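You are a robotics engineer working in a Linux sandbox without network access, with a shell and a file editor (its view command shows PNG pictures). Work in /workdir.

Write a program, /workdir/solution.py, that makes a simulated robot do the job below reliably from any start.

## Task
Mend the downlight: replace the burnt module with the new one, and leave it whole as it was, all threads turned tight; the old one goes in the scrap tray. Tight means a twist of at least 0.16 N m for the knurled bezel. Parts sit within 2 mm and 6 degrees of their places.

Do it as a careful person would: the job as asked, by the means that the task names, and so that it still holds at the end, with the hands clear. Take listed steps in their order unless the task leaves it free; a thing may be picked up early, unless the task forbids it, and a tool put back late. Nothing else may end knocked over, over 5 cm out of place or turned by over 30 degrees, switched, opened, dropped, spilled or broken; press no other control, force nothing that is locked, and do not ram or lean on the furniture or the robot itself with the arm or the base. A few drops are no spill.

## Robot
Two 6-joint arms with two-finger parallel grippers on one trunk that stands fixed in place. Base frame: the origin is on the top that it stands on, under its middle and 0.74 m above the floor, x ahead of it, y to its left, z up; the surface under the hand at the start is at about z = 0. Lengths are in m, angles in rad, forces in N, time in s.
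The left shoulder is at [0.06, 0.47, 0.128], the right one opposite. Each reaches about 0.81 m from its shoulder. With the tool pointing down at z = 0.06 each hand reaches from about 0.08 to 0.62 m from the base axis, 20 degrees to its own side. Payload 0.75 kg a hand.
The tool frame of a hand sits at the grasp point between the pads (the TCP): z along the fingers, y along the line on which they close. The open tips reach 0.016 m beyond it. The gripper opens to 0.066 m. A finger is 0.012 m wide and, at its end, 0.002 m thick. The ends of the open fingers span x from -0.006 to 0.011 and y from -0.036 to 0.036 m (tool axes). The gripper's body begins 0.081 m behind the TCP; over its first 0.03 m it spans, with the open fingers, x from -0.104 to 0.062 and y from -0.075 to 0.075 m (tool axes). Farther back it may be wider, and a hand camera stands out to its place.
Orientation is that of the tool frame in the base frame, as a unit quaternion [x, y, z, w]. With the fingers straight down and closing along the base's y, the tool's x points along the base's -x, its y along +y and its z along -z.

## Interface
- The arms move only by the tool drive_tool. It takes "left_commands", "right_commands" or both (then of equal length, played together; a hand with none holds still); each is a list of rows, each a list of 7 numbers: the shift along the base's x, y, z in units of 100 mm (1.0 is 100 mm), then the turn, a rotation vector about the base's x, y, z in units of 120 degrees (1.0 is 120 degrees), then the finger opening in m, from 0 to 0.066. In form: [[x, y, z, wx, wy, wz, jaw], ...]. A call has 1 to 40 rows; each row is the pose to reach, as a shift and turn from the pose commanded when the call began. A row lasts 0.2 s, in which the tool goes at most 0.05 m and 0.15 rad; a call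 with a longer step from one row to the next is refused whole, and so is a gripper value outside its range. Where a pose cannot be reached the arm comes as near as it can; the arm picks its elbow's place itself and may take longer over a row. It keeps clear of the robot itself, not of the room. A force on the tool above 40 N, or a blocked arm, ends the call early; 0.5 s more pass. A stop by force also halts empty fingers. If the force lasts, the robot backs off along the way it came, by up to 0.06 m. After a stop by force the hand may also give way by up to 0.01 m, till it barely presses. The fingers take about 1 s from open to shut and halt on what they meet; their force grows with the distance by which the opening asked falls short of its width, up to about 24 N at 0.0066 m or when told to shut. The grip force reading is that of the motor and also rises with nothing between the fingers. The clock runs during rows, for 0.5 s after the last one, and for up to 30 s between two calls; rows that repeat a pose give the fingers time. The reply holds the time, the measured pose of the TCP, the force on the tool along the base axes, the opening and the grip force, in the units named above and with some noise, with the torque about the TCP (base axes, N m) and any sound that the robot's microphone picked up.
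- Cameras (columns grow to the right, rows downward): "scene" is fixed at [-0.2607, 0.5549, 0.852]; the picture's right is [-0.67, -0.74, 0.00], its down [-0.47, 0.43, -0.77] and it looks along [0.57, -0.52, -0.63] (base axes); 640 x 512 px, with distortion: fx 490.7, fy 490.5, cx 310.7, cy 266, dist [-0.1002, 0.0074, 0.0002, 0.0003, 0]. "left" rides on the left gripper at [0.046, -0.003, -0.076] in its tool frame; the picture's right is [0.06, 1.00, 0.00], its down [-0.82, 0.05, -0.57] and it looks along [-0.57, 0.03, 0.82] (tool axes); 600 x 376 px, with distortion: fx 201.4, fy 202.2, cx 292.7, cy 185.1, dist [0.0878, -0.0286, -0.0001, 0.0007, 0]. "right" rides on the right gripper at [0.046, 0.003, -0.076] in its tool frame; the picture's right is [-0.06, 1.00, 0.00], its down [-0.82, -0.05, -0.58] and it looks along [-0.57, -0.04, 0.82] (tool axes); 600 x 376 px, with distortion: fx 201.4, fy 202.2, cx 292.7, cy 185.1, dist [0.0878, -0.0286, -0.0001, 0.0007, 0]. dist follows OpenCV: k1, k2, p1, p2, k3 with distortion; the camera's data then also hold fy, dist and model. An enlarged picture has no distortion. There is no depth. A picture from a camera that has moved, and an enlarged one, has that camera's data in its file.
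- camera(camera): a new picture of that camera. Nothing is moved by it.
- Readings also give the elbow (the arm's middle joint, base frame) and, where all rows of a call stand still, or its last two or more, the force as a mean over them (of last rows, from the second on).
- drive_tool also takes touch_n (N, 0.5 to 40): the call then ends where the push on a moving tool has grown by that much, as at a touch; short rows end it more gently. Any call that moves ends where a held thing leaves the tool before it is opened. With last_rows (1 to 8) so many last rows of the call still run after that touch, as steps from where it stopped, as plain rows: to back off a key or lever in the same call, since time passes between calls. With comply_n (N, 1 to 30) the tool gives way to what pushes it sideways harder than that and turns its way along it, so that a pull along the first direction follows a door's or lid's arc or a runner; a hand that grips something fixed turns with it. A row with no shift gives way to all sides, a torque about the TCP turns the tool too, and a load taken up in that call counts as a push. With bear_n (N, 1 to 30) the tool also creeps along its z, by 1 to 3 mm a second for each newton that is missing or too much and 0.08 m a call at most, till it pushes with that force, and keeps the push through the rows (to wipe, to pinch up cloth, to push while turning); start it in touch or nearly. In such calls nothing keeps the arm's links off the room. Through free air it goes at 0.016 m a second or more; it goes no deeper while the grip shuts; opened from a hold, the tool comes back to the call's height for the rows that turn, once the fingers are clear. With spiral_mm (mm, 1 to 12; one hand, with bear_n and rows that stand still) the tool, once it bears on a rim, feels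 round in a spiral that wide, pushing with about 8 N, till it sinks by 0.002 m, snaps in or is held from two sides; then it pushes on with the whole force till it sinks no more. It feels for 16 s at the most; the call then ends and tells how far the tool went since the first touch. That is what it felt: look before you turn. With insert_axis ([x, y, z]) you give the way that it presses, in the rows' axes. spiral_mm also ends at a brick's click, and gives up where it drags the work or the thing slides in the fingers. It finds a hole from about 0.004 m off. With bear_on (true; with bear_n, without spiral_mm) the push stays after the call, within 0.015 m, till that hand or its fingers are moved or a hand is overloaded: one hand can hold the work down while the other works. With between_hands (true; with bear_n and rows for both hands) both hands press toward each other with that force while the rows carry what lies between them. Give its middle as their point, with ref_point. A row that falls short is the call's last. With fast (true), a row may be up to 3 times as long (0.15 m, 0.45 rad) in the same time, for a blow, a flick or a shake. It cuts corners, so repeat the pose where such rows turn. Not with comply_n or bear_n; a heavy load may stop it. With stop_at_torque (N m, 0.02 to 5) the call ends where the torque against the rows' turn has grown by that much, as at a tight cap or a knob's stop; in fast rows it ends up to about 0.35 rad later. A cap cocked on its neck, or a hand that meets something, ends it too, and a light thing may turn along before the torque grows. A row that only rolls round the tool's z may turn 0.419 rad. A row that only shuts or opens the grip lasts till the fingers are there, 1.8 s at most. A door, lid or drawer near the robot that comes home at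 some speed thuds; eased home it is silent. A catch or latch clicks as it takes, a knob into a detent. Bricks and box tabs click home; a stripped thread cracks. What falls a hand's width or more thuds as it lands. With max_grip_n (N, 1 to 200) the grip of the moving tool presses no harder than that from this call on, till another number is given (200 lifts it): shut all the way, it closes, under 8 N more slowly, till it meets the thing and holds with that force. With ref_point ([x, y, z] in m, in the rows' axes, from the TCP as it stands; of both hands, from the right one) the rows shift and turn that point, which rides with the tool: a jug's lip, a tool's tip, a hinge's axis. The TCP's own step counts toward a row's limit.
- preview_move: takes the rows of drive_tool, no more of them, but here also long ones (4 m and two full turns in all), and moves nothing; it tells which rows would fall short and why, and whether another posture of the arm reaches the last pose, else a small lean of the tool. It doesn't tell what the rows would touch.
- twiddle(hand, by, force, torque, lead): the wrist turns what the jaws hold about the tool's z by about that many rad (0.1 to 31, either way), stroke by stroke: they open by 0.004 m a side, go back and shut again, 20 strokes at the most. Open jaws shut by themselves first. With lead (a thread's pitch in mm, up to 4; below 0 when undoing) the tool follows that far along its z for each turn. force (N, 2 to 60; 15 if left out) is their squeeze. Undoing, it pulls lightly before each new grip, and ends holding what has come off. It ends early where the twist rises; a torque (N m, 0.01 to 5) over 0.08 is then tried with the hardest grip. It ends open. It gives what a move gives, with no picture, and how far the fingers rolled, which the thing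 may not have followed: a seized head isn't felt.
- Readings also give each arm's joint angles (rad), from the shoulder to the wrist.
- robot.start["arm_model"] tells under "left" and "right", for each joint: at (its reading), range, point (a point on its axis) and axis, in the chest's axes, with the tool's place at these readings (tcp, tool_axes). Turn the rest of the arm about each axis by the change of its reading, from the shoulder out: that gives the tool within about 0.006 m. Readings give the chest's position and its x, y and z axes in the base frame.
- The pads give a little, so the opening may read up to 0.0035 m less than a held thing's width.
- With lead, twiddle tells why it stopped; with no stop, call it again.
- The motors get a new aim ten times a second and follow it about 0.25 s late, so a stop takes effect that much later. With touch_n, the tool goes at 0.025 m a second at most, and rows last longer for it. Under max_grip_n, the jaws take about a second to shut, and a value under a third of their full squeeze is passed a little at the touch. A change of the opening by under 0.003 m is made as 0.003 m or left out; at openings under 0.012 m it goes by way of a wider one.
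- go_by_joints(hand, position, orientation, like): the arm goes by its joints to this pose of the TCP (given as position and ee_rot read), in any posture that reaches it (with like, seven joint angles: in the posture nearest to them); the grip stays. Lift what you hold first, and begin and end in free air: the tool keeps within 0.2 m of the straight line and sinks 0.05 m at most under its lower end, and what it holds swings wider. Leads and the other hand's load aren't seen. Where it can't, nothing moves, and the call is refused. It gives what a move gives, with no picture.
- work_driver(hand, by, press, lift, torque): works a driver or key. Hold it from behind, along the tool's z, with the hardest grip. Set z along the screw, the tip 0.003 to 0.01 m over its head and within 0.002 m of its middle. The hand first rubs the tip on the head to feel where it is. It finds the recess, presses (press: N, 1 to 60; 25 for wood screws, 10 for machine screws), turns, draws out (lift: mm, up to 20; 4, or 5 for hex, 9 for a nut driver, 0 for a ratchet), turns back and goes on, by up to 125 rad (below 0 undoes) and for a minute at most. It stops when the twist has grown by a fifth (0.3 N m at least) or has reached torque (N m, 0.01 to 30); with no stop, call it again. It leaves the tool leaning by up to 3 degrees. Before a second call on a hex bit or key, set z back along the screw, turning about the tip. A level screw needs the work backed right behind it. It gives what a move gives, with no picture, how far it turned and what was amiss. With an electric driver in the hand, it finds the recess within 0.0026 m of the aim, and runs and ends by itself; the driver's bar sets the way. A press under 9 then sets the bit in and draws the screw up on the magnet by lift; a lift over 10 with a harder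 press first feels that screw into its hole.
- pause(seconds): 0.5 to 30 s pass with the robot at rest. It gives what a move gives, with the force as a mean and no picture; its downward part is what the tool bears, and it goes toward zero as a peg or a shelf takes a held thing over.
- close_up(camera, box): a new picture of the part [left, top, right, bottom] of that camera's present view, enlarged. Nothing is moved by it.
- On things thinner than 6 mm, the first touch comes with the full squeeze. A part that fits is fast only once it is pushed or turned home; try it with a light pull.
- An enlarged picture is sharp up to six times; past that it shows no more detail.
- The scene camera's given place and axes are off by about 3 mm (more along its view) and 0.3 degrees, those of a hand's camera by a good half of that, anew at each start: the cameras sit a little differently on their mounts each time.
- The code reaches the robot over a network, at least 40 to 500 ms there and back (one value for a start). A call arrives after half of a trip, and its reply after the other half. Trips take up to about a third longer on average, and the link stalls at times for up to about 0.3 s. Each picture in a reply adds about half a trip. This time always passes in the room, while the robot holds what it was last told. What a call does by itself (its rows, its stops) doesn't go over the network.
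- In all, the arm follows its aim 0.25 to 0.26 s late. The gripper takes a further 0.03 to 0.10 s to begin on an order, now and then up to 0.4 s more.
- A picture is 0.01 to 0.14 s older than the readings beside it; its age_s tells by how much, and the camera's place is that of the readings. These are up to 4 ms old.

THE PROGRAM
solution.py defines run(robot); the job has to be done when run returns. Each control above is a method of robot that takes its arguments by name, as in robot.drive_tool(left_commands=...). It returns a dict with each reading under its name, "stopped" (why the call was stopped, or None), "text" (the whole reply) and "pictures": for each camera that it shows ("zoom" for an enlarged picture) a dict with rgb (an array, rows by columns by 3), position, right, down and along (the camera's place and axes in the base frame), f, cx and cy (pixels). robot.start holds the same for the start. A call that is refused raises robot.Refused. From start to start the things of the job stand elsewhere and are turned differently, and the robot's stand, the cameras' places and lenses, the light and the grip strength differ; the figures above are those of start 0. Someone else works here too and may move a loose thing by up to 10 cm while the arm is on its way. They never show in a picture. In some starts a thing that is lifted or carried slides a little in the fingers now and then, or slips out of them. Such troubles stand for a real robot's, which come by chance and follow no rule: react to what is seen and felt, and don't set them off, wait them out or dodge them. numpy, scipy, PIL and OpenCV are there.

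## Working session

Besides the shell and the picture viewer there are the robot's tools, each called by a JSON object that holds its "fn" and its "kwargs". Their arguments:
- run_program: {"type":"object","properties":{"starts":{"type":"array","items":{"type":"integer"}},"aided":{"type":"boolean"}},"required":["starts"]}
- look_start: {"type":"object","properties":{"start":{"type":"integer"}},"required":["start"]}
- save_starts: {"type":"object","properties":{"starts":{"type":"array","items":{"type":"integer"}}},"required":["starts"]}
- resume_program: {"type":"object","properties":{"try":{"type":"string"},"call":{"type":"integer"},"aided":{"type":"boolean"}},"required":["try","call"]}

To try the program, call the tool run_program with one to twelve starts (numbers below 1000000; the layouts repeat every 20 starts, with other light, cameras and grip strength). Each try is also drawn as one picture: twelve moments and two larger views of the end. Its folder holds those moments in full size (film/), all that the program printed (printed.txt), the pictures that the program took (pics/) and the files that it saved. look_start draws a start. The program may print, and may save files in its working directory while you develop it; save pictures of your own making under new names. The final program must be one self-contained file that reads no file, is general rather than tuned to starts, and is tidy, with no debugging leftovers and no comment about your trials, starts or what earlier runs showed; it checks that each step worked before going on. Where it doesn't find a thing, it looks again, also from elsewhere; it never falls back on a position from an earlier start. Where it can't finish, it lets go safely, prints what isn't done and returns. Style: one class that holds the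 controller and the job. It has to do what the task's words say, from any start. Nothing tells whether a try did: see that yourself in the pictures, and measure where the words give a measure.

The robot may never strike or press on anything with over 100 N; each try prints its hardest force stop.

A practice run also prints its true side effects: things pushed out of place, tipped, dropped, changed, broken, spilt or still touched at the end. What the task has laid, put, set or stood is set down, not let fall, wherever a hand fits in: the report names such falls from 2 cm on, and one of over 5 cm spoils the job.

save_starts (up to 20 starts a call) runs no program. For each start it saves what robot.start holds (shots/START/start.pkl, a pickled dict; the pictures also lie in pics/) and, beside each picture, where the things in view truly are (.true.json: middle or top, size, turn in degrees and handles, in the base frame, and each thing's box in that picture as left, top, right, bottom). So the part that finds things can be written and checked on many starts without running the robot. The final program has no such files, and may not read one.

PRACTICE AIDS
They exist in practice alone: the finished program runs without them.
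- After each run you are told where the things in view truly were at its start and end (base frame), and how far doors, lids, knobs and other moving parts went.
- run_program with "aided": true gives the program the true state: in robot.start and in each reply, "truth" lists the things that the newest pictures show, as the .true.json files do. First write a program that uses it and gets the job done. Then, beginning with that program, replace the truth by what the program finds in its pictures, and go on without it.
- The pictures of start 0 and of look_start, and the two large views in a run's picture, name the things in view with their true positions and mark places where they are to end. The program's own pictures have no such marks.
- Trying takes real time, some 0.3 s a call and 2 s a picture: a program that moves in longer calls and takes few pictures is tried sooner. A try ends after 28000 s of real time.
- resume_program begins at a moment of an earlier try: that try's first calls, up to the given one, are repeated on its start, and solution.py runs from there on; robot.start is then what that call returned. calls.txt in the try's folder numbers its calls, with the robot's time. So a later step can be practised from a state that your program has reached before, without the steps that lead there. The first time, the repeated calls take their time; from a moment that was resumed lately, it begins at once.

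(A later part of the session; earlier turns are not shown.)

```bash
cd /workdir; cut -c1-175 runs/021_start0/printed.txt | sed -n 1,150p
```

```text
  0     0 SURVEY
  0     0   FIND lamp
  1     0     spy lamp ('scene', 'left', 'right') (array([ 368.75, -153.13]), 0)
  2     0   REST left
  3     2     travel err [-1.4 -0.4  3.1] l [-100.1  622.8  263.1] tilt [ 0.3 -0.1] q6 -0.00 F [1.8, -0.3, 2.2] M [0.0, 0.04, -0.02] w 0.066
  3     2 jig [ 0.37 -0.15  0.  ] -0.052292511243900844
  3     2 FIND scrap tray
  4     2   spy scrap tray ('scene', 'left', 'right') (array([360., 130.]), 0)
  4     2 FIND new module
  5     2   spy new module ('scene', 'left', 'right') (array([ 237.89, -307.45]), 0)
  5     2 CALIBRATE
  6     6   travel err [ 0.1  0.2 -1.8] r [-14.  -14.3 168.2] tilt [7.6 7.6] q6 0.00 F [-0.4, 0.5, 1.0] M [0.0, 0.06, -0.08] w 0.066
  7     6   correct True share 0.93 n 284 [ 3.74 -7.75  0.23 30.34 38.39 -8.94]
  8     7   travel err [ 0.2 -1.6  0.6] r [  0.2  -1.6 125.6] tilt [12.  12.1] q6 -0.00 F [0.5, -0.1, 0.8] M [-0.05, -0.01, -0.02] w 0.066
  9     7   correct True share 0.96 n 237 [-1.5   0.96  1.56 -1.27  2.91 -1.42]
 10    11   travel err [0.9 2.1 0.6] r [  1.8 -68.6 140.6] tilt [-0.6 22.2] q6 -1.26 F [2.7, 2.4, 1.0] M [0.0, -0.02, -0.08] w 0.066
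 11    11   correct True share 0.78 n 186 [ 0.78  0.08  0.75  3.74  3.41 -0.43]
 12    18   travel err [-0.8  0.9  0.1] r [-71.5  -0.  140.1] tilt [22.2  0. ] q6 1.27 F [-1.2, -3.8, -0.6] M [-0.01, 0.05, 0.05] w 0.066
 13    18   correct True share 0.98 n 301 [ 0.41 -1.4   1.9  -1.6   3.33  0.29]
 14    21   travel err [ 0.7 -0.4  0.5] r [  0.8  -0.5 125.5] tilt [ 0.2 -0.3] q6 2.00 F [-2.8, -2.6, -1.6] M [0.0, -0.03, 0.06] w 0.066
 15    21   correct True share 0.87 n 205 [-0.17  0.43  0.6   0.37  0.08  0.48]
 16    29   travel err [-1.1 -0.8 -1.6] r [ -1.1  -0.7 123.4] tilt [-0.1  0.3] q6 -2.00 F [1.1, 1.5, -0.1] M [0.02, -0.03, -0.03] w 0.066
 17    29   correct True share 0.73 n 219 [ 0.07  0.04 -0.06 -1.34 -0.41  0.2 ]
 18    34   travel err [0.1 1.6 4. ] r [  0.3   1.7 129. ] tilt [0.8 0.1] q6 0.02 F [-0.2, -0.3, 0.3] M [-0.01, 0.03, 0.06] w 0.066
 19    34   correct True share 0.93 n 274 [ 0.06 -0.   -0.3   0.19 -0.24 -0.19]
 19    34 MARK cal call 19
 19    34 UNSCREW
 19    34   CLASP right 0.0485 2.8
 20    35     travel err [-0.2 -0.5 -0.7] r [ -0.3  -0.6 114.8] tilt [-0.3 -0.5] q6 -0.00 F [0.1, 0.1, 1.3] M [-0.03, 0.03, -0.1] w 0.066
 21    37     roll 2.80 r [ -0.4  -0.4 111.8] tilt [-0.6 -0.2] q6 2.78 F [0.8, 0.8, 0.7] M [0.0, 0.05, 0.04] w 0.066
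 22    38     travel err [-0.2  0.2  1.5] r [ -0.2   0.2 107. ] tilt [ 0.  -0.2] q6 2.81 F [0.9, 0.1, 1.3] M [-0.04, -0.02, 0.03] w 0.066
 22    38     CREEP right [ 368.75 -153.13   75.5 ]
 23    39       .  -7.0 r [ -1.2  -0.3 100.9] tilt [ 0.1 -0.1] q6 2.81 F [-0.2, 0.2, 1.3] M [0.05, 0.05, 0.02] w 0.066
 24    40       .  -7.0 r [-0.2  0.6 94.6] tilt [ 0.3 -0.1] q6 2.81 F [0.2, -0.2, 1.0] M [-0.04, 0.02, -0.04] w 0.066
 25    41       .  -7.0 r [-0.7 -0.2 87.7] tilt [ 0.3 -0.1] q6 2.81 F [0.2, 0.8, 1.3] M [-0.03, 0.06, -0.07] w 0.066
 26    42       .  -7.0 r [ 0.3  0.7 81.2] tilt [ 0.3 -0.1] q6 2.81 F [0.2, -0.2, 1.6] M [-0.04, 0.02, -0.01] w 0.066
 27    42       .  -5.7 r [ 0.6  0.8 74.8] tilt [ 0.3 -0.1] q6 2.80 F [0.8, 0.5, 1.3] M [0.01, 0.06, -0.05] w 0.066
 27    42     SETTLE right [ 368.75 -153.13   75.5 ]
 28    43       .   0.0 r [ 0.2 -0.3 74. ] tilt [ 0.1 -0.2] q6 2.80 F [1.1, 1.4, 0.3] M [0.03, -0.03, -0.07] w 0.066
 29    44       .   0.9 r [-0.5 -1.  75.3] tilt [-0.3 -0.6] q6 2.80 F [-3.9, -2.3, -0.6] M [0.03, -0.01, 0.03] w 0.066
 30    45       .   0.0 r [-0.1 -0.5 75.2] tilt [-0.2 -0.6] q6 2.80 F [-3.0, -2.4, 0.3] M [0.05, -0.04, 0.04] w 0.066
 31    46     grip r [-0.6 -0.3 75.1] tilt [-0.3 -0.6] q6 2.80 F [-3.1, -4.2, -0.2] M [0.11, 0.04, 0.0] w 0.0563
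 32    52   roll -5.60 r [-0.7 -0.1 75.5] tilt [-0.3 -0.7] q6 -2.78 F [-4.1, -3.5, 2.3] M [-0.07, -0.08, -0.1] w 0.0563
 33    54   grip r [ 0.3  1.2 75.6] tilt [-0.  -0.4] q6 -2.79 F [-1.2, -0.8, 0.6] M [-0.02, 0.03, -0.02] w 0.066
 34    56   roll 2.80 r [-0.1  0.7 74.6] tilt [-0.3 -0.7] q6 -0.01 F [-2.3, -1.7, -0.8] M [0.0, -0.05, 0.02] w 0.066
 35    56   inspect bezel share 0.75 n 179 at [-0.09  0.11 49.9 ] tilt [0.24 0.11] yaw 89.9 d [-0.09  0.11  0.4 ]
 35    56   CLASP right 0.049899568877698856 2.8
 36    58     roll 2.80 r [ 0.4  1.5 74.4] tilt [-0.2 -0.4] q6 2.80 F [-0.7, -1.3, -0.3] M [-0.03, 0.05, 0.01] w 0.066
 36    58     SETTLE right [ 368.75 -153.13   76.9 ]
 37    59       .   1.5 r [-1.5 -0.6 74.8] tilt [-0.8 -0.9] q6 2.80 F [-1.5, 0.7, -0.7] M [0.07, -0.01, 0.01] w 0.066
 38    60       .   1.3 r [-0.7 -0.9 75.6] tilt [-0.7 -1. ] q6 2.80 F [-1.6, -1.4, -1.2] M [0.07, -0.02, 0.0] w 0.066
 39    60       .   0.8 r [ 0.4 -0.1 77.2] tilt [-0.6 -0.8] q6 2.80 F [-1.3, -1.4, -1.1] M [0.06, -0.02, -0.03] w 0.066
 40    62     grip r [-0.1  0.4 78. ] tilt [-0.8 -0.8] q6 2.80 F [-2.4, -1.2, 0.0] M [-0.01, 0.01, 0.07] w 0.0555
 41    68   roll -5.60 r [-0.2  0.1 78.7] tilt [-0.7 -0.9] q6 -2.79 F [-3.6, -0.3, 0.5] M [-0.23, -0.19, -0.1] w 0.0554
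 42    69   grip r [ 0.7  0.7 78.8] tilt [-0.5 -0.8] q6 -2.79 F [-0.6, -1.0, -0.7] M [-0.09, 0.04, -0.02] w 0.066
 43    71   roll 2.80 r [ 1.5 -0.1 79. ] tilt [-0.3 -0.8] q6 -0.00 F [0.6, -0.6, -0.8] M [0.02, 0.04, 0.02] w 0.066
 44    71   inspect bezel share 0.74 n 178 at [-0.31 -0.31 51.45] tilt [0.24 0.24] yaw 90.0 d [-0.31 -0.31  0.55]
 44    71   CLASP right 0.05145328457051973 2.8
 45    74     roll 2.80 r [ 1.7  0.4 79.1] tilt [-0.5 -0.6] q6 2.80 F [0.4, -0.4, 0.0] M [0.02, 0.02, 0.03] w 0.066
 45    74     SETTLE right [ 368.75 -153.13   78.45]
 46    75       .  -0.0 r [ 0.9 -0.9 77.5] tilt [-0.5 -0.9] q6 2.81 F [2.9, 3.2, 0.8] M [-0.03, 0.01, 0.04] w 0.066
 47    76       .   0.0 r [ 0.8 -1.  77.6] tilt [-0.5 -0.9] q6 2.81 F [3.0, 3.8, -1.3] M [0.0, 0.04, 0.05] w 0.066
 48    76       .   0.0 r [-0.2  0.1 77.7] tilt [-0.5 -0.9] q6 2.81 F [1.1, 1.4, -0.2] M [0.02, -0.03, 0.04] w 0.066
 49    78     grip r [-0.3  0.2 77.8] tilt [-0.5 -0.9] q6 2.81 F [3.3, 2.2, 0.3] M [-0.08, 0.02, 0.03] w 0.0555
 50    84   roll -5.60 r [-1.1  0.1 78.9] tilt [-0.5 -1. ] q6 -2.77 F [-0.2, 0.7, -0.3] M [-0.11, -0.15, -0.08] w 0.0554
 51    85   grip r [-0.2  0.8 78.9] tilt [-0.3 -0.8] q6 -2.78 F [1.5, 1.5, 0.0] M [-0.08, 0.06, -0.05] w 0.066
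 52    87   roll 2.80 r [-1.2  0.8 79.2] tilt [-0.4 -0.8] q6 0.00 F [0.9, 0.0, -0.1] M [0.03, -0.01, 0.01] w 0.066
 53    87   inspect bezel share 0.78 n 186 at [-0.17 -0.12 52.5 ] tilt [0.27 0.1 ] yaw 89.9 d [-0.17 -0.12  0.05]
 53    87   CLASP right 0.05249873399820285 2.8
 54    90     roll 2.79 r [-1.5  1.4 79.4] tilt [-0.5 -0.8] q6 2.79 F [2.5, 1.3, -0.1] M [-0.05, 0.07, 0.01] w 0.066
 54    90     SETTLE right [ 368.75 -153.13   79.5 ]
 55    90       .   0.0 r [-0.9  0.2 79.6] tilt [-0.6 -0.8] q6 2.80 F [0.0, 1.6, -0.9] M [0.09, 0.0, 0.0] w 0.066
 56    91       .  -0.0 r [-0.5 -1.  79.5] tilt [-0.5 -0.9] q6 2.80 F [-2.1, -1.1, -1.5] M [0.06, -0.02, -0.07] w 0.066
 57    92       .  -0.0 r [ 0.5  0.2 80.3] tilt [-0.5 -0.8] q6 2.80 F [-2.6, -2.4, -0.2] M [-0.07, 0.02, -0.01] w 0.066
 58    93       .  -0.0 r [ 0.6  0.3 80.2] tilt [-0.4 -0.7] q6 2.80 F [1.2, 0.8, -0.6] M [0.04, 0.0, 0.02] w 0.066
 59    94       .  -0.0 r [-0.1 -0.4 79.3] tilt [-0.6 -0.8] q6 2.80 F [2.6, 2.6, 0.2] M [-0.02, 0.0, 0.03] w 0.066
 60    95     grip r [-0.6 -0.2 79. ] tilt [-0.6 -0.8] q6 2.80 F [3.5, 3.4, -0.1] M [0.07, 0.14, 0.04] w 0.0559
 61   102   roll -5.60 r [-1.1  0.1 80. ] tilt [-0.2 -0.6] q6 -2.79 F [0.2, 1.9, 0.2] M [0.04, -0.08, 0.0] w 0.0556
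 62   102   grip r [-1.2  0.1 80. ] tilt [-0.2 -0.6] q6 -2.79 F [3.0, 2.1, 0.1] M [0.02, 0.0, 0.01] w 0.0657
 63   104   roll 2.80 r [-1.8 -0.4 80.1] tilt [-0.3 -0.7] q6 -0.01 F [0.9, 0.4, -0.4] M [0.0, -0.05, 0.05] w 0.0657
 64   104   inspect bezel share 0.77 n 184 at [-0.38 -0.62 53.05] tilt [0.21 0.19] yaw 90.0 d [-0.38 -0.62 -0.45]
 64   104   LET_GO right
 65   106     grip r [-2.2 -0.9 80.2] tilt [-0.5 -0.8] q6 -0.01 F [-0.2, 0.5, -0.9] M [0.02, -0.04, 0.04] w 0.0657
 65   106     CREEP right [ 366.59 -154.    100.19]
 66   106       .   8.0 r [-4.2 -3.2 81.4] tilt [-1.1 -1.6] q6 -0.00 F [-0.1, 0.3, -2.4] M [0.04, -0.04, 0.05] w 0.0657
 67   107       .   8.0 r [-1.9 -0.5 89.7] tilt [-1.  -1.3] q6 -0.00 F [-0.7, -1.1, -1.1] M [0.03, -0.03, 0.02] w 0.0657
 68   108       .   8.0 r [-2.5 -1.1 96.3] tilt [-1.2 -1.5] q6 -0.00 F [0.4, -0.2, -1.7] M [0.03, -0.03, 0.03] w 0.0657
 69   109       .   3.9 r [ -1.9  -0.7 100.8] tilt [-1.2 -1.5] q6 -0.00 F [0.0, 0.3, -1.3] M [0.05, -0.05, -0.01] w 0.0657
 70   110     travel err [-0.4 -0.3 -0.4] r [ -2.3  -1.  116.4] tilt [-1.2 -1.5] q6 -0.00 F [-0.1, -0.6, -2.2] M [0.04, -0.01, 0.03] w 0.0657
 70   110 MARK free call 70
 70   110 BRING bezel bench
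 70   110   REST left
 70   110   TAKE_FROM_LAMP right bezel
 71   111     travel err [ 1.1 -1.   2.3] r [  1.2  -1.  128.8] tilt [10.  10.1] q6 0.01 F [3.5, 2.4, 0.1] M [-0.03, -0.02, 0.01] w 0.0657
 72   111     inspect bezel share 0.78 n 188 at [-0.44 -0.36 53.23] tilt [0.15 0.09] yaw 89.9 d [-0.44 -0.36  0.23]
 72   111     GRASP right bezel  0.7980934466808929
 73   112       travel err [0.1 0.3 1.1] r [ -0.3  -0.  117.8] tilt [ 9.8 10.2] q6 0.00 F [0.7, 0.7, 1.7] M [-0.06, 0.04, 0.0] w 0.0657
 73   112       CREEP right [ 368.38 -153.45   80.23]
 74   113         .  -7.0 r [ -0.8  -0.3 110.5] tilt [ 9.8 10.2] q6 0.00 F [1.1, -0.3, 0.8] M [-0.05, -0.01, 0.02] w 0.0657
 75   114         .  -7.0 r [ -0.4   0.7 103.8] tilt [ 9.7 10.3] q6 -0.01 F [-0.8, 0.7, 1.4] M [-0.05, 0.03, -0.02] w 0.0657
 76   114         .  -7.0 r [-0.8  0.9 97.3] tilt [ 9.6 10.4] q6 -0.02 F [-0.5, 1.1, 0.6] M [-0.04, 0.04, -0.02] w 0.0657
 77   115         .  -7.0 r [-1.3 -0.8 89.8] tilt [ 9.6 10.4] q6 -0.02 F [1.0, 0.1, 1.9] M [-0.04, 0.05, -0.02] w 0.0657
 78   116         .  -7.0 r [ 0.1  0.3 82.4] tilt [ 9.6 10.4] q6 -0.02 F [0.6, 1.0, 1.1] M [-0.06, 0.02, -0.04] w 0.0657
 79   117         .  -2.1 r [-0.9 -0.8 79.6] tilt [ 9.4 10.4] q6 -0.02 F [0.5, 0.5, 1.6] M [-0.03, 0.01, -0.04] w 0.0657
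 79   117       SETTLE right [ 368.38 -153.45   80.23]
 80   118       grip r [-0.7 -0.5 79.1] tilt [ 9.5 10.5] q6 -0.03 F [0.1, 1.3, 3.7] M [-0.03, -0.1, -0.02] w 0.0559
 80   118     CREEP right [ 368.31 -153.49  102.  ] [ 6.19 -0.22 37.16]
 81   119       .   4.0 r [-1.6 -1.5 56.6] tilt [0.7 0.8] q6 -0.03 F [-1.3, -2.9, -1.1] M [0.03, -0.01, -0.04] w 0.0556
 82   120       .   4.0 r [-0.6 -0.3 60.4] tilt [0.9 0.7] q6 -0.03 F [-2.0, -2.1, -1.3] M [0.03, 0.01, -0.03] w 0.0556
 83   121       .   4.0 r [ 0.1 -1.2 64.4] tilt [1.2 1.1] q6 -0.03 F [-2.3, -1.5, -2.7] M [0.08, 0.03, -0.04] w 0.0556
 84   122       .   4.0 r [ 0.5 -1.7 68.1] tilt [1.4 1.5] q6 -0.03 F [0.2, -1.3, -2.4] M [0.02, -0.01, 0.04] w 0.0556
 85   122       .   4.0 r [ 0.9 -1.7 71.6] tilt [1.5 1.8] q6 -0.02 F [0.7, 0.0, -3.2] M [0.04, -0.05, 0.03] w 0.0556
 86   123       .   4.0 r [-0.4 -0.7 75.2] tilt [1.6 1.8] q6 -0.02 F [0.6, -0.5, -3.0] M [0.06, -0.02, 0.04] w 0.0556
 87   124       .   4.0 r [-0.6 -0.2 79. ] tilt [1.5 1.8] q6 -0.01 F [0.9, -1.0, -3.0] M [0.03, -0.01, 0.03] w 0.0556
 88   125       .   4.0 r [-0.7 -0.1 82. ] tilt [1.6 1.8] q6 -0.02 F [1.0, -0.2, -3.1] M [0.01, -0.04, 0.03] w 0.0556
 89   126       .   4.0 r [-0.7 -0.2 85.9] tilt [1.6 1.9] q6 -0.02 F [-0.2, 0.0, -2.8] M [0.0, -0.04, -0.02] w 0.0556
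 90   126       .   4.0 r [-0.5 -0.1 89.9] tilt [1.6 1.9] q6 -0.01 F [-0.3, 0.6, -2.5] M [0.01, -0.02, -0.03] w 0.0556
 91   127       .   4.0 r [-1.1 -0.6 94.2] tilt [1.6 1.9] q6 -0.01 F [0.5, 0.5, -2.7] M [0.05, -0.01, -0.03] w 0.0556
 92   128       .   4.0 r [-0.5 -0.2 98.6] tilt [1.5 1.9] q6 -0.02 F [0.2, 1.4, -3.7] M [0.04, -0.05, 0.0] w 0.0556
 93   129       .   3.4 r [ -0.5  -0.2 101.1] tilt [1.5 1.9] q6 -0.01 F [0.6, 0.9, -2.4] M [0.04, -0.01, -0.03] w 0.0556
 94   130       .   0.9 r [ -0.4  -0.5 102.1] tilt [1.5 1.9] q6 -0.02 F [-0.5, 0.6, -2.1] M [0.02, -0.02, -0.04] w 0.0556
 95   130   SET_DOWN right [ 250. -100.    0.]
 96   131     travel err [0.4 0.2 0.6] r [  0.4   0.4 138.5] tilt [1.5 1.7] q6 -0.02 F [-0.8, 0.2, -2.5] M [0.0, 0.01, -0.02] w 0.0556
 97   133     travel err [ 0.7  0.7 46.3] r [-118.3   53.6   86.2] tilt [-0.3 -0.1] q6 0.02 F [1.2, 0.8, 0.8] M [-0.04, 0.01, 0.04] w 0.0556
 98   134     travel err [-0.5 -0.4 -0.6] r [-119.5   52.5   39.4] tilt [-0.1 -0.2] q6 0.01 F [0.1, 0.5, -0.2] M [-0.07, -0.01, -0.01] w 0.0556
 99   134     inspect bezel share 0.74 n 177 at [-118.34   53.65   12.88] tilt [-0.81 -1.46] yaw 106.0 d [ 0.89  0.8  -0.57]
 99   134     CREEP right [ 250. -100.    0.] [ 4.52 -0.38 37.33]
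100   135       .  -4.0 r [-118.4   54.3    9.2] tilt [-0.8 -1.4] q6 0.01 F [0.1, 0.2, 0.9] M [-0.06, 0.05, 0.0] w 0.0556
101   136       .  -4.0 r [-119.3   53.4    5.6] tilt [-0.8 -1.4] q6 0.01 F [-0.1, 1.0, 0.6] M [-0.04, 0.07, -0.02] w 0.0556
102   137       .  -4.0 r [-119.4   53.4    1.4] tilt [-0.8 -1.6] q6 -0.00 F [-0.5, 0.7, 2.2] M [-0.07, 0.03, -0.02] w 0.0556
103   138       .  -1.4 r [-119.2   53.7    1.1] tilt [-0.8 -1.6] q6 -0.00 F [0.4, 1.0, 3.0] M [-0.08, 0.04, 0.03] w 0.0556
104   139       .  -1.1 r [-118.9   54.     0.6] tilt [-0.9 -1.6] q6 -0.00 F [-1.4, -1.1, 5.4] M [-0.18, -0.06, -0.03] w 0.0556
104   139     LET_GO right
105   140       grip r [-120.4   52.    24.5] tilt [ 6.3 13.2] q6 -0.01 F [-0.5, 1.0, 1.8] M [-0.04, 0.03, -0.04] w 0.0657
105   140       CREEP right [ 248.36 -101.17   55.01]
106   140         .   8.0 r [-120.4   50.2   30.3] tilt [ 5.6 11.7] q6 -0.01 F [-1.3, -0.6, -1.1] M [-0.03, -0.02, -0.04] w 0.0657
107   141         .   8.0 r [-119.1   51.4   39. ] tilt [ 5.5 11.4] q6 -0.00 F [0.9, -0.5, -2.0] M [0.03, 0.02, 0.01] w 0.0657
108   142         .   8.0 r [-119.6   51.4   45.6] tilt [ 5.6 11.4] q6 -0.00 F [0.0, -0.8, -1.8] M [0.05, -0.02, 0.02] w 0.0657
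109   143         .   8.0 r [-120.3   51.3   54.7] tilt [ 5.7 11.5] q6 0.00 F [1.2, -1.0, -1.7] M [0.03, -0.01, 0.04] w 0.0657
110   144       travel err [ 0.5  1.  -0.7] r [-119.9   52.2   70. ] tilt [ 5.7 11.4] q6 0.01 F [0.1, -1.3, -2.6] M [0.03, 0.01, 0.04] w 0.0657
110   144 MARK s0 call 110
110   144 BRING lens with its reflector bench
110   144   REST left
110   144   TAKE_FROM_LAMP right lens with its reflector
111   145     travel err [ 0.2 -0.9 -0.1] r [  0.2  -1.  118.9] tilt [10.  10.1] q6 0.01 F [-3.6, -2.1, -0.8] M [0.04, 0.02, 0.02] w 0.0657
112   145     inspect lens with its reflector share 0.86 n 272 at [-0.36 -0.9  72.08] tilt [0.4  0.11] yaw 85.9 d [-0.36 -0.9   1.08]
112   145     GRASP right lens with its reflector  0.7980934466808929
113   146       travel err [-0.1  0.   1.7] r [ -0.4  -0.8 111.8] tilt [10.  10.4] q6 0.00 F [0.5, 0.0, 0.6] M [-0.04, 0.03, -0.03] w 0.0657
113   146       CREEP right [ 368.46 -154.     82.08]
114   147         .  -7.0 r [ -0.2  -0.4 104.7] tilt [10.  10.4] q6 0.00 F [0.9, -0.7, 0.9] M [-0.02, 0.03, -0.03] w 0.0657
```

```bash
cd /workdir; cut -c1-165 runs/021_start0/printed.txt | sed -n '205,385p' | grep -v "CREEP\|SETTLE"
```

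```text
155   184       .  -4.0 r [-48.3 132.7   7. ] tilt [ 0.2 -0.1] q6 0.00 F [0.5, 0.7, 1.1] M [-0.01, 0.06, 0.02] w 0.04
156   185       .  -4.0 r [-48.9 132.7   3.5] tilt [ 0.2 -0.1] q6 0.00 F [0.9, 0.3, 0.8] M [-0.04, 0.04, 0.05] w 0.04
157   186       .  -3.5 r [-48.9 132.9   0.8] tilt [ 0.2 -0.3] q6 0.00 F [-1.6, -1.4, 6.3] M [-0.14, 0.02, 0.0] w 0.04
158   186       .  -0.8 r [-48.8 132.9   0.9] tilt [0.4 0.2] q6 0.00 F [-2.2, -5.9, 3.9] M [0.0, -0.04, 0.0] w 0.04
159   187       .  -0.9 r [-48.7 132.9   0.8] tilt [0.3 0.3] q6 0.01 F [-3.2, -6.6, 5.4] M [-0.03, -0.08, 0.0] w 0.04
160   188       .  -0.8 r [-48.6 133.1   0.8] tilt [0.3 0.3] q6 0.01 F [-3.9, -7.4, 7.1] M [-0.09, -0.06, -0.01] w 0.04
161   189       .  -0.8 r [-48.1 135.    0.9] tilt [ 0.1 -0. ] q6 0.01 F [1.1, -1.2, 1.4] M [-0.03, 0.01, 0.01] w 0.04
162   190       .  -0.9 r [-48.1 135.1   0.9] tilt [ 0.1 -0.2] q6 0.01 F [1.7, 4.0, 5.3] M [-0.12, -0.07, -0.02] w 0.04
163   191       .  -0.9 r [-48.5 134.6   0.6] tilt [-0.1 -0.6] q6 0.00 F [3.7, 6.6, 4.1] M [-0.03, -0.02, 0.02] w 0.04
164   192       .  -0.6 r [-48.8 134.1   0.6] tilt [-0.2 -0.6] q6 -0.00 F [2.9, 5.0, 4.0] M [0.03, -0.06, 0.03] w 0.04
165   192       .  -0.6 r [-48.8 133.9   0.7] tilt [-0.1 -0.6] q6 -0.00 F [1.8, 5.8, 3.7] M [0.03, -0.09, 0.05] w 0.04
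166   193       .  -0.7 r [-48.9 133.7   0.7] tilt [-0.1 -0.6] q6 -0.00 F [2.6, 6.0, 3.4] M [-0.05, -0.05, 0.07] w 0.04
167   194       .  -0.7 r [-49.2 132.8   0.8] tilt [-0.3 -0.8] q6 0.00 F [3.2, 7.5, 5.3] M [-0.01, 0.0, 0.04] w 0.04
168   195       .  -0.8 r [-49.1 132.7   0.7] tilt [-0.5 -0.9] q6 0.00 F [1.4, 4.8, 8.0] M [-0.05, -0.02, 0.03] w 0.04
169   196       .  -0.7 r [-49.1 132.7   0.7] tilt [-0.6 -1.1] q6 0.00 F [0.2, 1.5, 11.7] M [-0.04, -0.04, 0.04] w 0.04
169   196     LET_GO right
170   197       grip r [-55.3 132.9   5.7] tilt [ 7.2 13.6] q6 0.00 F [-2.3, 1.4, 12.4] M [-0.31, -0.15, -0.06] w 0.0544
171   197         .   8.0 r [-50.4 124.    7.2] tilt [ 6.5 12. ] q6 -0.00 F [-1.3, -1.8, -0.1] M [0.03, 0.0, -0.02] w 0.055
172   198         .   8.0 r [-54.5 132.9  15.8] tilt [ 6.9 12. ] q6 0.03 F [-1.9, -3.0, 0.7] M [0.03, -0.03, 0.06] w 0.055
173   199         .   2.4 r [-54.3 133.   18. ] tilt [ 6.8 11.6] q6 0.03 F [-0.8, -2.2, -1.9] M [0.02, 0.03, 0.01] w 0.055
174   200       travel err [-0.8 -1.5 -8.5] r [-55.3 131.3  25.4] tilt [ 6.3 10.8] q6 0.03 F [0.1, -1.0, -1.8] M [0.03, -0.02, -0.01] w 0.055
174   200   REST right
175   201     travel err [-2.6 -0.4  0.5] r [-57.9 130.9 138.7] tilt [ 6.1 10.8] q6 0.02 F [0.0, 0.4, -2.6] M [0.03, 0.05, -0.03] w 0.055
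176   205     travel err [-0.5 -1.3  6.4] r [ -99.  -318.1  266.4] tilt [ 1.6 -0.1] q6 -0.03 F [-0.2, 0.4, -1.2] M [0.03, -0.01, 0.08] w 0.055
176   205   TAKE_FROM_BENCH left burnt module
176   205     APPROACH left burnt module
177   209       travel err [ -4.7  -3.9 -11.2] l [-53.9 129.   60.7] tilt [  6.2 -11.5] q6 0.02 F [-2.4, 3.6, -0.5] M [-0.02, 0.02, -0.03] w 0.058
178   209       inspect burnt module share 0.99 n 218 at [-53.06 138.75   1.8 ] tilt [1.73 0.81] yaw 104.4 d [-3.93  6.01  1.8 ]
178   209       correct True share 0.99 n 218 [ -0.49   5.43   2.08 -27.25  -1.88  21.79]
178   209     GRASP left burnt module  -1.0853188376689828
179   211       travel err [ 1.1  2.3 -3.9] l [-44.6 143.8  23.1] tilt [  6.5 -12.2] q6 -0.02 F [1.8, -4.7, -0.1] M [0.01, -0.04, -0.01] w 0.058
180   212         .  -7.0 l [-44.5 140.   20.4] tilt [  7.1 -13.6] q6 -0.02 F [0.9, -0.7, 0.6] M [0.0, 0.04, -0.04] w 0.058
181   212         .  -7.0 l [-45.6 141.3  14.1] tilt [  7.2 -13.8] q6 -0.02 F [0.8, 0.0, 0.5] M [0.03, 0.02, -0.02] w 0.058
182   213         .  -5.6 l [-45.8 141.5   9.3] tilt [  7.2 -13.8] q6 -0.02 F [0.1, 0.0, 1.2] M [0.06, 0.02, -0.01] w 0.058
183   214         .  -0.8 l [-45.8 141.5   8.4] tilt [  7.3 -13.7] q6 -0.02 F [-0.1, -0.3, 1.6] M [0.02, 0.06, 0.03] w 0.058
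184   216       grip l [-46.6 141.8   6.9] tilt [  7.2 -13.5] q6 -0.01 F [0.7, 0.1, 5.9] M [0.11, 0.08, -0.02] w 0.0394
185   216     inspect burnt module share 0.91 n 202 at [-46.4  141.3   -0.07] tilt [-0.02  0.02] yaw 103.6 d [-0.74 -0.1  -0.07]
186   217     travel err [-1.7  1.2 -3.5] l [-47.7 143.2  23.4] tilt [ 0.2 -0.3] q6 -0.02 F [0.8, 0.1, -1.9] M [-0.05, -0.02, 0.02] w 0.0394
186   217   SCRAP left
187   218     travel err [ 0.4 -1.   0.8] l [-47.3 142.2  40.2] tilt [ 0.2 -0.3] q6 -0.02 F [-0.1, -1.4, -2.2] M [-0.04, 0.0, 0.03] w 0.0394
188   220     travel err [-0.9  1.7  1.9] l [ -9.4 285.5  68.8] tilt [-0.1  0. ] q6 0.00 F [3.1, -2.7, -1.2] M [-0.03, -0.01, -0.01] w 0.0394
189   220     inspect burnt module share 0.85 n 190 at [ -9.77 285.18  61.62] tilt [0.14 0.16] yaw 117.2 d [-0.16  0.4  -0.26]
189   220     FIND scrap tray 
190   220       spy scrap tray ('left', 'scene') (array([375., 125.]), 135)
191   221     travel err [ 2.2 -0.5  0.7] l [  8.8 278.4  67.6] tilt [-0.5 -0.2] q6 0.01 F [-1.9, 2.1, -0.5] M [-0.02, -0.02, -0.06] w 0.0394
192   221     inspect burnt module share 0.86 n 189 at [  9.33 277.97  60.51] tilt [-0.52 -0.2 ] yaw 117.4 d [ 0.77  0.28 -0.16]
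192   221     FIND scrap tray 
194   221       spy scrap tray ('left', 'scene') (array([370., 130.]), 165)
194   221     SET_DOWN left [370. 130.   4.]
195   224       travel err [ 0.9 -1.6  0.8] l [  2.4 282.2  25.7] tilt [-0.2  0.1] q6 0.00 F [0.4, -0.5, 1.0] M [0.05, 0.01, 0.04] w 0.0394
196   224       inspect burnt module share 0.90 n 199 at [  2.77 281.87  18.52] tilt [-0.14  0.12] yaw 117.2 d [ 0.57  0.43 -0.26]
197   225         .  -4.0 l [ -0.7 282.2  14.7] tilt [-0.1  0. ] q6 0.00 F [0.6, -0.8, 1.4] M [0.07, 0.05, 0.0] w 0.0394
198   225         .  -4.0 l [  0.9 283.3  10.5] tilt [-0.2  0. ] q6 -0.01 F [-1.1, -0.6, 1.6] M [0.07, 0.02, 0.0] w 0.0394
199   226         .  -4.0 l [  1.  283.2   6. ] tilt [-0.1  0. ] q6 -0.01 F [-0.2, 0.0, 1.0] M [0.05, 0.04, 0.05] w 0.0394
200   227         .  -4.0 l [  1.4 282.8   3.7] tilt [-0.2  0.2] q6 -0.02 F [-0.4, -0.3, 3.4] M [0.06, 0.07, 0.02] w 0.0394
201   228         .  -3.7 l [  2.2 281.8   3.4] tilt [-0.6  0.5] q6 -0.01 F [-1.6, 0.2, 7.6] M [0.14, 0.06, 0.02] w 0.0394
201   228       LET_GO left
202   229         grip l [  3.7 282.2  10.6] tilt [ 11.  -12.2] q6 -0.02 F [1.1, -1.6, 0.6] M [0.03, 0.06, -0.03] w 0.0544
203   230           .   8.0 l [  2.3 284.8  14.9] tilt [  9.3 -11. ] q6 -0.03 F [-0.4, 1.1, -0.8] M [-0.02, -0.04, 0.0] w 0.0544
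204   231           .   8.0 l [  3.1 282.6  20.6] tilt [  9.3 -10.3] q6 -0.00 F [-1.0, 0.1, -2.1] M [-0.01, -0.04, 0.02] w 0.0544
205   232           .   2.5 l [  3.3 282.4  21.9] tilt [  9.2 -10.1] q6 -0.00 F [-0.3, 0.7, -1.3] M [-0.05, -0.02, -0.01] w 0.0544
206   233           .   1.1 l [  3.1 282.5  22.4] tilt [  9.  -10.1] q6 -0.00 F [1.0, -0.4, -1.8] M [-0.05, -0.01, 0.0] w 0.0544
207   234           .   0.6 l [  3.8 281.7  23.6] tilt [  9.2 -10.3] q6 -0.01 F [-0.9, -0.1, -1.1] M [-0.04, -0.06, 0.03] w 0.0544
208   234         travel err [-0.4  0.7 -1.1] l [  3.4 282.4  38.5] tilt [  9.1 -10.2] q6 -0.01 F [0.3, 0.4, -1.5] M [-0.01, -0.04, 0.0] w 0.0544
209   234     inspect burnt module share 0.81 n 180 at [  3.37 281.96   3.28] tilt [0.06 0.04] yaw 116.6 d [1.13 0.17 3.28]
209   234 MARK s2 call 209
209   234 BRING new module lamp
209   234   REST left
210   236     travel err [-0.9  0.8  1.6] l [  3.2 283.4 139.9] tilt [  9.3 -10.4] q6 -0.00 F [0.1, -0.4, -2.1] M [-0.02, -0.01, -0.05] w 0.0544
211   239     travel err [-2.9 -0.2  3.6] l [-101.5  623.   263.6] tilt [ 1.  -0.3] q6 0.01 F [-0.5, -0.3, -1.6] M [-0.05, -0.03, 0.05] w 0.0544
211   239   TAKE_FROM_BENCH right new module
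211   239     APPROACH right new module
212   242       travel err [-4.9 -2.6 26.8] r [-135.9 -157.1   98.8] tilt [9.5 8.7] q6 0.05 F [0.2, 0.3, 1.5] M [0.0, 0.02, 0.05] w 0.058
213   243       travel err [ 1.5  1.  -1.2] r [-129.4 -153.4   70.8] tilt [10.6  9.5] q6 0.02 F [-0.3, 1.3, 0.9] M [-0.05, 0.06, -0.05] w 0.058
214   243       inspect new module share 0.99 n 251 at [-131.71 -153.99   -0.29] tilt [ 0.17 -0.01] yaw 68.2 d [-0.85  0.33 -0.29]
214   243       correct True share 0.99 n 251 [-0.02  0.01 -0.11 -0.01 -0.34  0.01]
214   243     GRASP right new module  0.4432430873654729
215   245       travel err [2.2 2.3 1. ] r [-129.5 -151.7   28. ] tilt [12.8  6.2] q6 0.53 F [1.9, -0.6, 0.6] M [-0.06, 0.02, -0.01] w 0.058
216   246         .  -7.0 r [-132.4 -154.1   21.2] tilt [12.9  6.4] q6 0.55 F [0.2, -0.5, 2.3] M [0.0, 0.04, 0.01] w 0.058
217   246         .  -7.0 r [-132.  -152.8   14.5] tilt [12.7  6.5] q6 0.54 F [0.4, 1.4, 1.6] M [0.0, 0.0, -0.04] w 0.058
218   247         .  -6.0 r [-132.4 -153.9    7.7] tilt [12.7  6.5] q6 0.55 F [-0.3, 0.4, 1.7] M [-0.04, 0.06, -0.02] w 0.058
219   249       grip r [-132.3 -154.5    6.5] tilt [12.7  6.5] q6 0.55 F [-1.0, 1.1, 6.4] M [-0.16, 0.03, -0.06] w 0.04
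220   249     inspect new module share 0.96 n 243 at [-131.27 -154.55   -0.29] tilt [ 0.28 -0.25] yaw 68.0 d [ 0.44 -0.58 -0.29]
221   250     travel err [0.1 0.3 3.4] r [-132.4 -154.5   29.6] tilt [ 0.  -0.4] q6 0.51 F [-0.8, -0.7, -2.1] M [0.03, -0.02, -0.05] w 0.04
221   250   SEAT right
222   253     travel err [-0.9 -2.9 -6.3] r [-2.1 -3.7 84.2] tilt [0.4 0.9] q6 -0.02 F [-3.4, -1.5, -0.4] M [-0.02, -0.01, -0.02] w 0.04
223   253     inspect new module share 0.81 n 205 at [-1.   -3.83 77.1 ] tilt [0.59 0.89] yaw 89.6 d [ 0.02 -0.64 -0.55]
224   254       .  -4.0 r [-0.2  1.2 73. ] tilt [0.7 1.1] q6 -0.01 F [-1.6, -2.1, -0.3] M [0.01, 0.04, 0.01] w 0.04
225   255       .  -2.0 r [-0.2  1.5 71.7] tilt [0.5 0.9] q6 -0.02 F [1.3, 2.3, 0.4] M [-0.04, 0.04, -0.06] w 0.04
226   256       .  -0.7 r [-0.   0.6 71.5] tilt [0.6 0.9] q6 -0.02 F [1.9, 1.8, 0.3] M [0.03, 0.0, -0.04] w 0.04
227   256       .  -0.0 r [ 0.  -1.  70.7] tilt [0.8 1.1] q6 -0.02 F [1.7, 2.8, -1.4] M [0.01, -0.05, -0.01] w 0.04
228   257       .   0.0 r [-0.7 -1.5 70.7] tilt [1.  1.3] q6 -0.02 F [-1.6, -0.2, -1.3] M [0.06, 0.0, 0.01] w 0.04
229   258       .   0.0 r [ 0.7 -0.2 72.5] tilt [0.7 1.1] q6 -0.02 F [-1.6, -2.6, -1.1] M [-0.04, 0.05, 0.03] w 0.04
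230   259       .  -0.9 r [ 1.4  0.8 72.6] tilt [0.5 0.9] q6 -0.02 F [1.6, 2.1, 0.6] M [-0.04, 0.07, 0.01] w 0.04
231   260       .  -1.0 r [ 0.7  0.1 72.1] tilt [0.5 1. ] q6 -0.01 F [1.7, 1.2, -0.2] M [0.02, 0.0, 0.02] w 0.04
232   260       .  -0.6 r [ 0.4  0.2 71.9] tilt [0.5 1. ] q6 -0.01 F [2.3, 0.7, -0.7] M [-0.04, 0.06, 0.04] w 0.04
233   261       .  -0.0 r [-0.4 -0.  71. ] tilt [0.7 1.1] q6 -0.01 F [3.0, 2.4, 0.2] M [0.03, 0.02, 0.02] w 0.04
234   262       .   0.0 r [-0.6  0.1 71. ] tilt [0.7 1.1] q6 -0.01 F [1.1, -0.2, -1.2] M [0.0, 0.0, 0.02] w 0.04
235   263       .   0.0 r [-0.5  0.2 71.2] tilt [0.7 1.1] q6 -0.02 F [-2.2, -2.5, -0.7] M [0.02, -0.04, -0.02] w 0.04
236   264       .  -0.0 r [-0.3  0.5 71.3] tilt [0.6 1. ] q6 -0.01 F [-2.9, -2.9, -0.7] M [-0.03, 0.0, -0.03] w 0.04
237   265       .  -0.0 r [ 0.1  0.3 71.3] tilt [0.6 1. ] q6 -0.02 F [-1.9, -0.7, 0.1] M [-0.03, 0.06, -0.04] w 0.04
238   265       .  -3.0 r [ 0.8  0.6 69.1] tilt [0.3 0.6] q6 -0.02 F [1.4, 0.1, 0.6] M [-0.04, 0.03, -0.03] w 0.04
239   266       .  -3.0 r [ 0.3  0.2 66.2] tilt [0.1 0.4] q6 -0.02 F [0.3, 1.0, 0.9] M [0.01, 0.02, 0.03] w 0.04
240   267       .  -3.0 r [-0.1 -0.  62.8] tilt [0.  0.4] q6 -0.02 F [0.9, 0.6, 1.2] M [-0.03, 0.03, 0.01] w 0.04
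241   268       .  -2.8 r [ 0.2  0.1 60.3] tilt [-0.   0.2] q6 -0.02 F [-0.4, -0.1, 4.7] M [0.01, 0.11, 0.04] w 0.04
241   268     LET_GO right
242   269       grip r [-1.5 -0.9 65.6] tilt [ 9.7 10.2] q6 -0.02 F [0.3, 0.6, 1.9] M [-0.01, 0.06, -0.04] w 0.055
243   270         .   8.0 r [-2.1 -1.8 72.7] tilt [8.7 9.2] q6 -0.02 F [-1.3, -0.8, -2.1] M [0.05, -0.04, 0.01] w 0.055
244   270         .   5.4 r [-1.6 -1.8 77.2] tilt [8.5 8.8] q6 -0.02 F [0.8, -0.4, -1.5] M [-0.01, -0.04, -0.01] w 0.055
245   271         .   0.9 r [-1.  -0.8 78.7] tilt [8.7 8.9] q6 -0.01 F [0.8, -0.3, -1.1] M [0.07, 0.0, 0.05] w 0.055
246   272       travel err [-0.5 -0.1 -0.6] r [-1.5 -0.9 94.1] tilt [8.6 8.8] q6 -0.01 F [-0.1, -0.4, -1.8] M [-0.01, -0.01, -0.07] w 0.055
247   272     inspect new module share 0.90 n 228 at [-0.28 -0.33 60.11] tilt [ 0.14 -0.05] yaw 89.8 d [-0.28 -0.33  0.11]
247   272 MARK s3 call 247
247   272 BRING lens with its reflector lamp
247   272   REST left
247   272   TAKE_FROM_BENCH right lens with its reflector
247   272     APPROACH right lens with its reflector
248   274       travel err [1.5 2.6 3.9] r [ -37.2 -123.4   75.9] tilt [12.1  8.5] q6 0.02 F [2.0, 1.4, 0.2] M [-0.01, 0.06, 0.02] w 0.0619
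249   274       inspect lens with its reflector share 0.95 n 302 at [ -38.79 -126.19   -0.14] tilt [-0.13  0.85] yaw 78.6 d [ 0.01 -0.17 -0.14]
249   274       correct True share 0.95 n 302 [ 0.02  0.01 -0.   -0.04 -0.34  0.04]
249   274     GRASP right lens with its reflector  0.6145940944441285
250   275       travel err [-0.  -0.8  0.7] r [ -38.8 -127.1   38.7] tilt [11.5  7.9] q6 0.02 F [-0.5, -0.9, 1.0] M [0.0, 0.01, 0.0] w 0.0619
251   276         .  -7.0 r [ -37.6 -126.4   32. ] tilt [11.4  8. ] q6 0.02 F [0.5, -0.6, 1.2] M [0.0, 0.01, 0.03] w 0.0619
252   277         .  -7.0 r [ -38.3 -126.3   24.2] tilt [11.4  7.9] q6 0.02 F [1.4, -0.4, 1.0] M [-0.01, 0.03, 0.05] w 0.0619
253   278         .  -7.0 r [ -39.5 -126.5   16.1] tilt [11.3  8. ] q6 0.02 F [1.3, 0.1, 1.2] M [-0.06, 0.04, 0.07] w 0.0619
254   278         .  -6.1 r [ -39.  -125.3    9.9] tilt [11.3  8. ] q6 0.03 F [1.7, 0.3, 2.0] M [-0.05, 0.07, 0.06] w 0.0619
255   279         .   0.0 r [ -39.8 -125.7    9.3] tilt [11.2  8. ] q6 0.02 F [1.0, 1.2, 1.0] M [-0.01, -0.05, -0.01] w 0.0619
256   280         .   0.0 r [ -41.2 -126.9    8.2] tilt [10.8  7.6] q6 0.02 F [-1.4, -1.5, -0.4] M [-0.01, -0.04, 0.01] w 0.0619
257   281         .   1.1 r [ -39.8 -126.2    8.8] tilt [10.7  7.6] q6 0.02 F [-3.1, -1.1, 0.0] M [0.01, -0.04, -0.04] w 0.0619
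258   282         .   0.7 r [ -38.4 -125.4    9.1] tilt [10.7  7.6] q6 0.02 F [-2.5, -0.4, 0.7] M [0.03, -0.07, -0.05] w 0.0619
259   282         .   0.0 r [ -38.3 -125.8    9.1] tilt [10.7  7.6] q6 0.02 F [-0.4, 1.1, -0.3] M [0.01, -0.05, -0.04] w 0.0619
260   284       grip r [ -38.1 -125.8    9.3] tilt [10.6  7.8] q6 0.01 F [0.5, 1.9, -0.8] M [0.06, 0.03, -0.01] w 0.0429
261   284     inspect lens with its reflector share 0.91 n 289 at [ -38.74 -126.73    0.21] tilt [0.04 0.38] yaw 82.1 d [ 0.06 -0.55  0.21]
262   285     travel err [-0.6 -1.2  1.5] r [ -39.  -127.4   30.5] tilt [-0.3  0.4] q6 0.01 F [-1.3, 1.3, -2.2] M [0.04, -0.02, -0.02] w 0.0429
262   285   SEAT right
263   286     travel err [ 0.3  0.3 -0.6] r [ -38.7 -127.1   37.8] tilt [-0.3  0.4] q6 0.01 F [-0.8, 0.1, -1.4] M [0.04, -0.04, -0.02] w 0.0429
264   288     travel err [-1.5 -0.5 -1. ] r [-1.4  0.  99.2] tilt [0.6 0.1] q6 -0.01 F [-2.8, -3.1, -0.6] M [0.03, -0.03, -0.03] w 0.0429
265   288     inspect lens with its reflector share 0.85 n 270 at [-1.79 -0.78 89.62] tilt [0.65 0.01] yaw 94.7 d [-0.11 -0.25 -0.81]
266   290       .  -4.0 r [-0.7  1.8 86.6] tilt [0.8 0.2] q6 -0.02 F [-2.7, -2.0, -0.8] M [-0.06, 0.03, -0.02] w 0.0429
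267   290       .  -4.0 r [ 0.8  1.  83.5] tilt [ 0.5 -0.1] q6 -0.03 F [1.5, 1.4, -0.1] M [0.01, 0.04, -0.04] w 0.0429
268   291       .  -4.0 r [-0.1 -0.4 78.5] tilt [ 0.5 -0.3] q6 -0.03 F [2.0, 1.5, 0.6] M [-0.04, 0.02, -0.04] w 0.0429
269   292       .  -0.0 r [-0.1 -0.4 78.3] tilt [ 0.5 -0.3] q6 -0.03 F [-0.9, -1.9, 1.0] M [-0.05, 0.02, -0.05] w 0.0429
270   293       .   0.0 r [-0.3 -0.2 77.5] tilt [ 0.7 -0.1] q6 -0.03 F [-2.7, -1.9, -1.0] M [0.04, -0.02, -0.01] w 0.0429
271   294       .   0.6 r [ 0.3  0.1 78.5] tilt [ 0.7 -0.1] q6 -0.03 F [-2.8, -2.9, -1.5] M [0.04, -0.06, -0.02] w 0.0429
272   295       .  -3.0 r [ 1.5  1.3 77.5] tilt [ 0.3 -0.5] q6 -0.03 F [0.1, 0.7, 0.7] M [-0.05, 0.06, 0.03] w 0.0429
273   295       .  -3.0 r [-0.5 -0.5 73.7] tilt [ 0.5 -0.3] q6 -0.03 F [1.0, 1.0, 0.3] M [-0.02, 0.02, 0.07] w 0.0429
274   296       .  -2.7 r [ 0.4  0.1 71.4] tilt [ 0.  -0.5] q6 -0.03 F [-0.6, 0.2, 3.7] M [-0.1, 0.06, 0.0] w 0.0429
274   296     LET_GO right
275   297       grip r [ 0.2  0.1 79.2] tilt [ 8.7 10.7] q6 -0.03 F [-0.4, -0.8, 0.9] M [0.02, 0.02, 0.0] w 0.0589
276   298         .   8.0 r [-1.1 -1.1 86.1] tilt [7.8 9.5] q6 -0.03 F [-1.1, -1.1, -0.9] M [0.01, -0.04, 0.03] w 0.0589
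277   299         .   8.0 r [ 0.3 -0.1 93.8] tilt [7.5 9.3] q6 -0.02 F [-0.2, -0.7, -2.7] M [0.04, 0.01, 0.07] w 0.0589
278   300         .   7.5 r [  0.3  -0.2 101.5] tilt [7.4 9.2] q6 -0.02 F [-0.1, -1.1, -3.3] M [0.0, -0.04, 0.05] w 0.0589
279   300       travel err [ 0.6  0.4 -0.1] r [  0.9   0.2 117.4] tilt [7.6 9.2] q6 -0.02 F [1.7, -0.9, -2.4] M [0.08, -0.02, 0.01] w 0.0589
280   300     inspect lens with its reflector share 0.93 n 293 at [ 0.19 -0.63 71.06] tilt [0.13 0.19] yaw 89.9 d [ 0.19 -0.63  0.06]
280   300 MARK s4 call 280
280   300 BRING bezel lamp
280   300   REST left
280   300   TAKE_FROM_BENCH right bezel
280   300     APPROACH right bezel
281   302       travel err [-1.6  1.3  2.2] r [-120.4   55.3   75.7] tilt [ 6.6 12.8] q6 0.02 F [0.2, 0.6, 2.0] M [-0.06, -0.02, 0.04] w 0.0658
282   302       inspect bezel share 0.97 n 231 at [-119.68   52.44    0.13] tilt [ 0.16 -0.02] yaw 106.8 d [-0.78 -1.54  0.13]
282   302       correct True share 0.97 n 231 [-0.01  0.01  0.02  0.01 -0.   -0.02]
282   302     GRASP right bezel  1.0973441526757397
283   303       travel err [1.1 1.2 1. ] r [-118.6   53.6   64.5] tilt [ 6.6 12.7] q6 0.01 F [-0.5, 1.0, 0.9] M [-0.06, 0.0, -0.04] w 0.0658
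```

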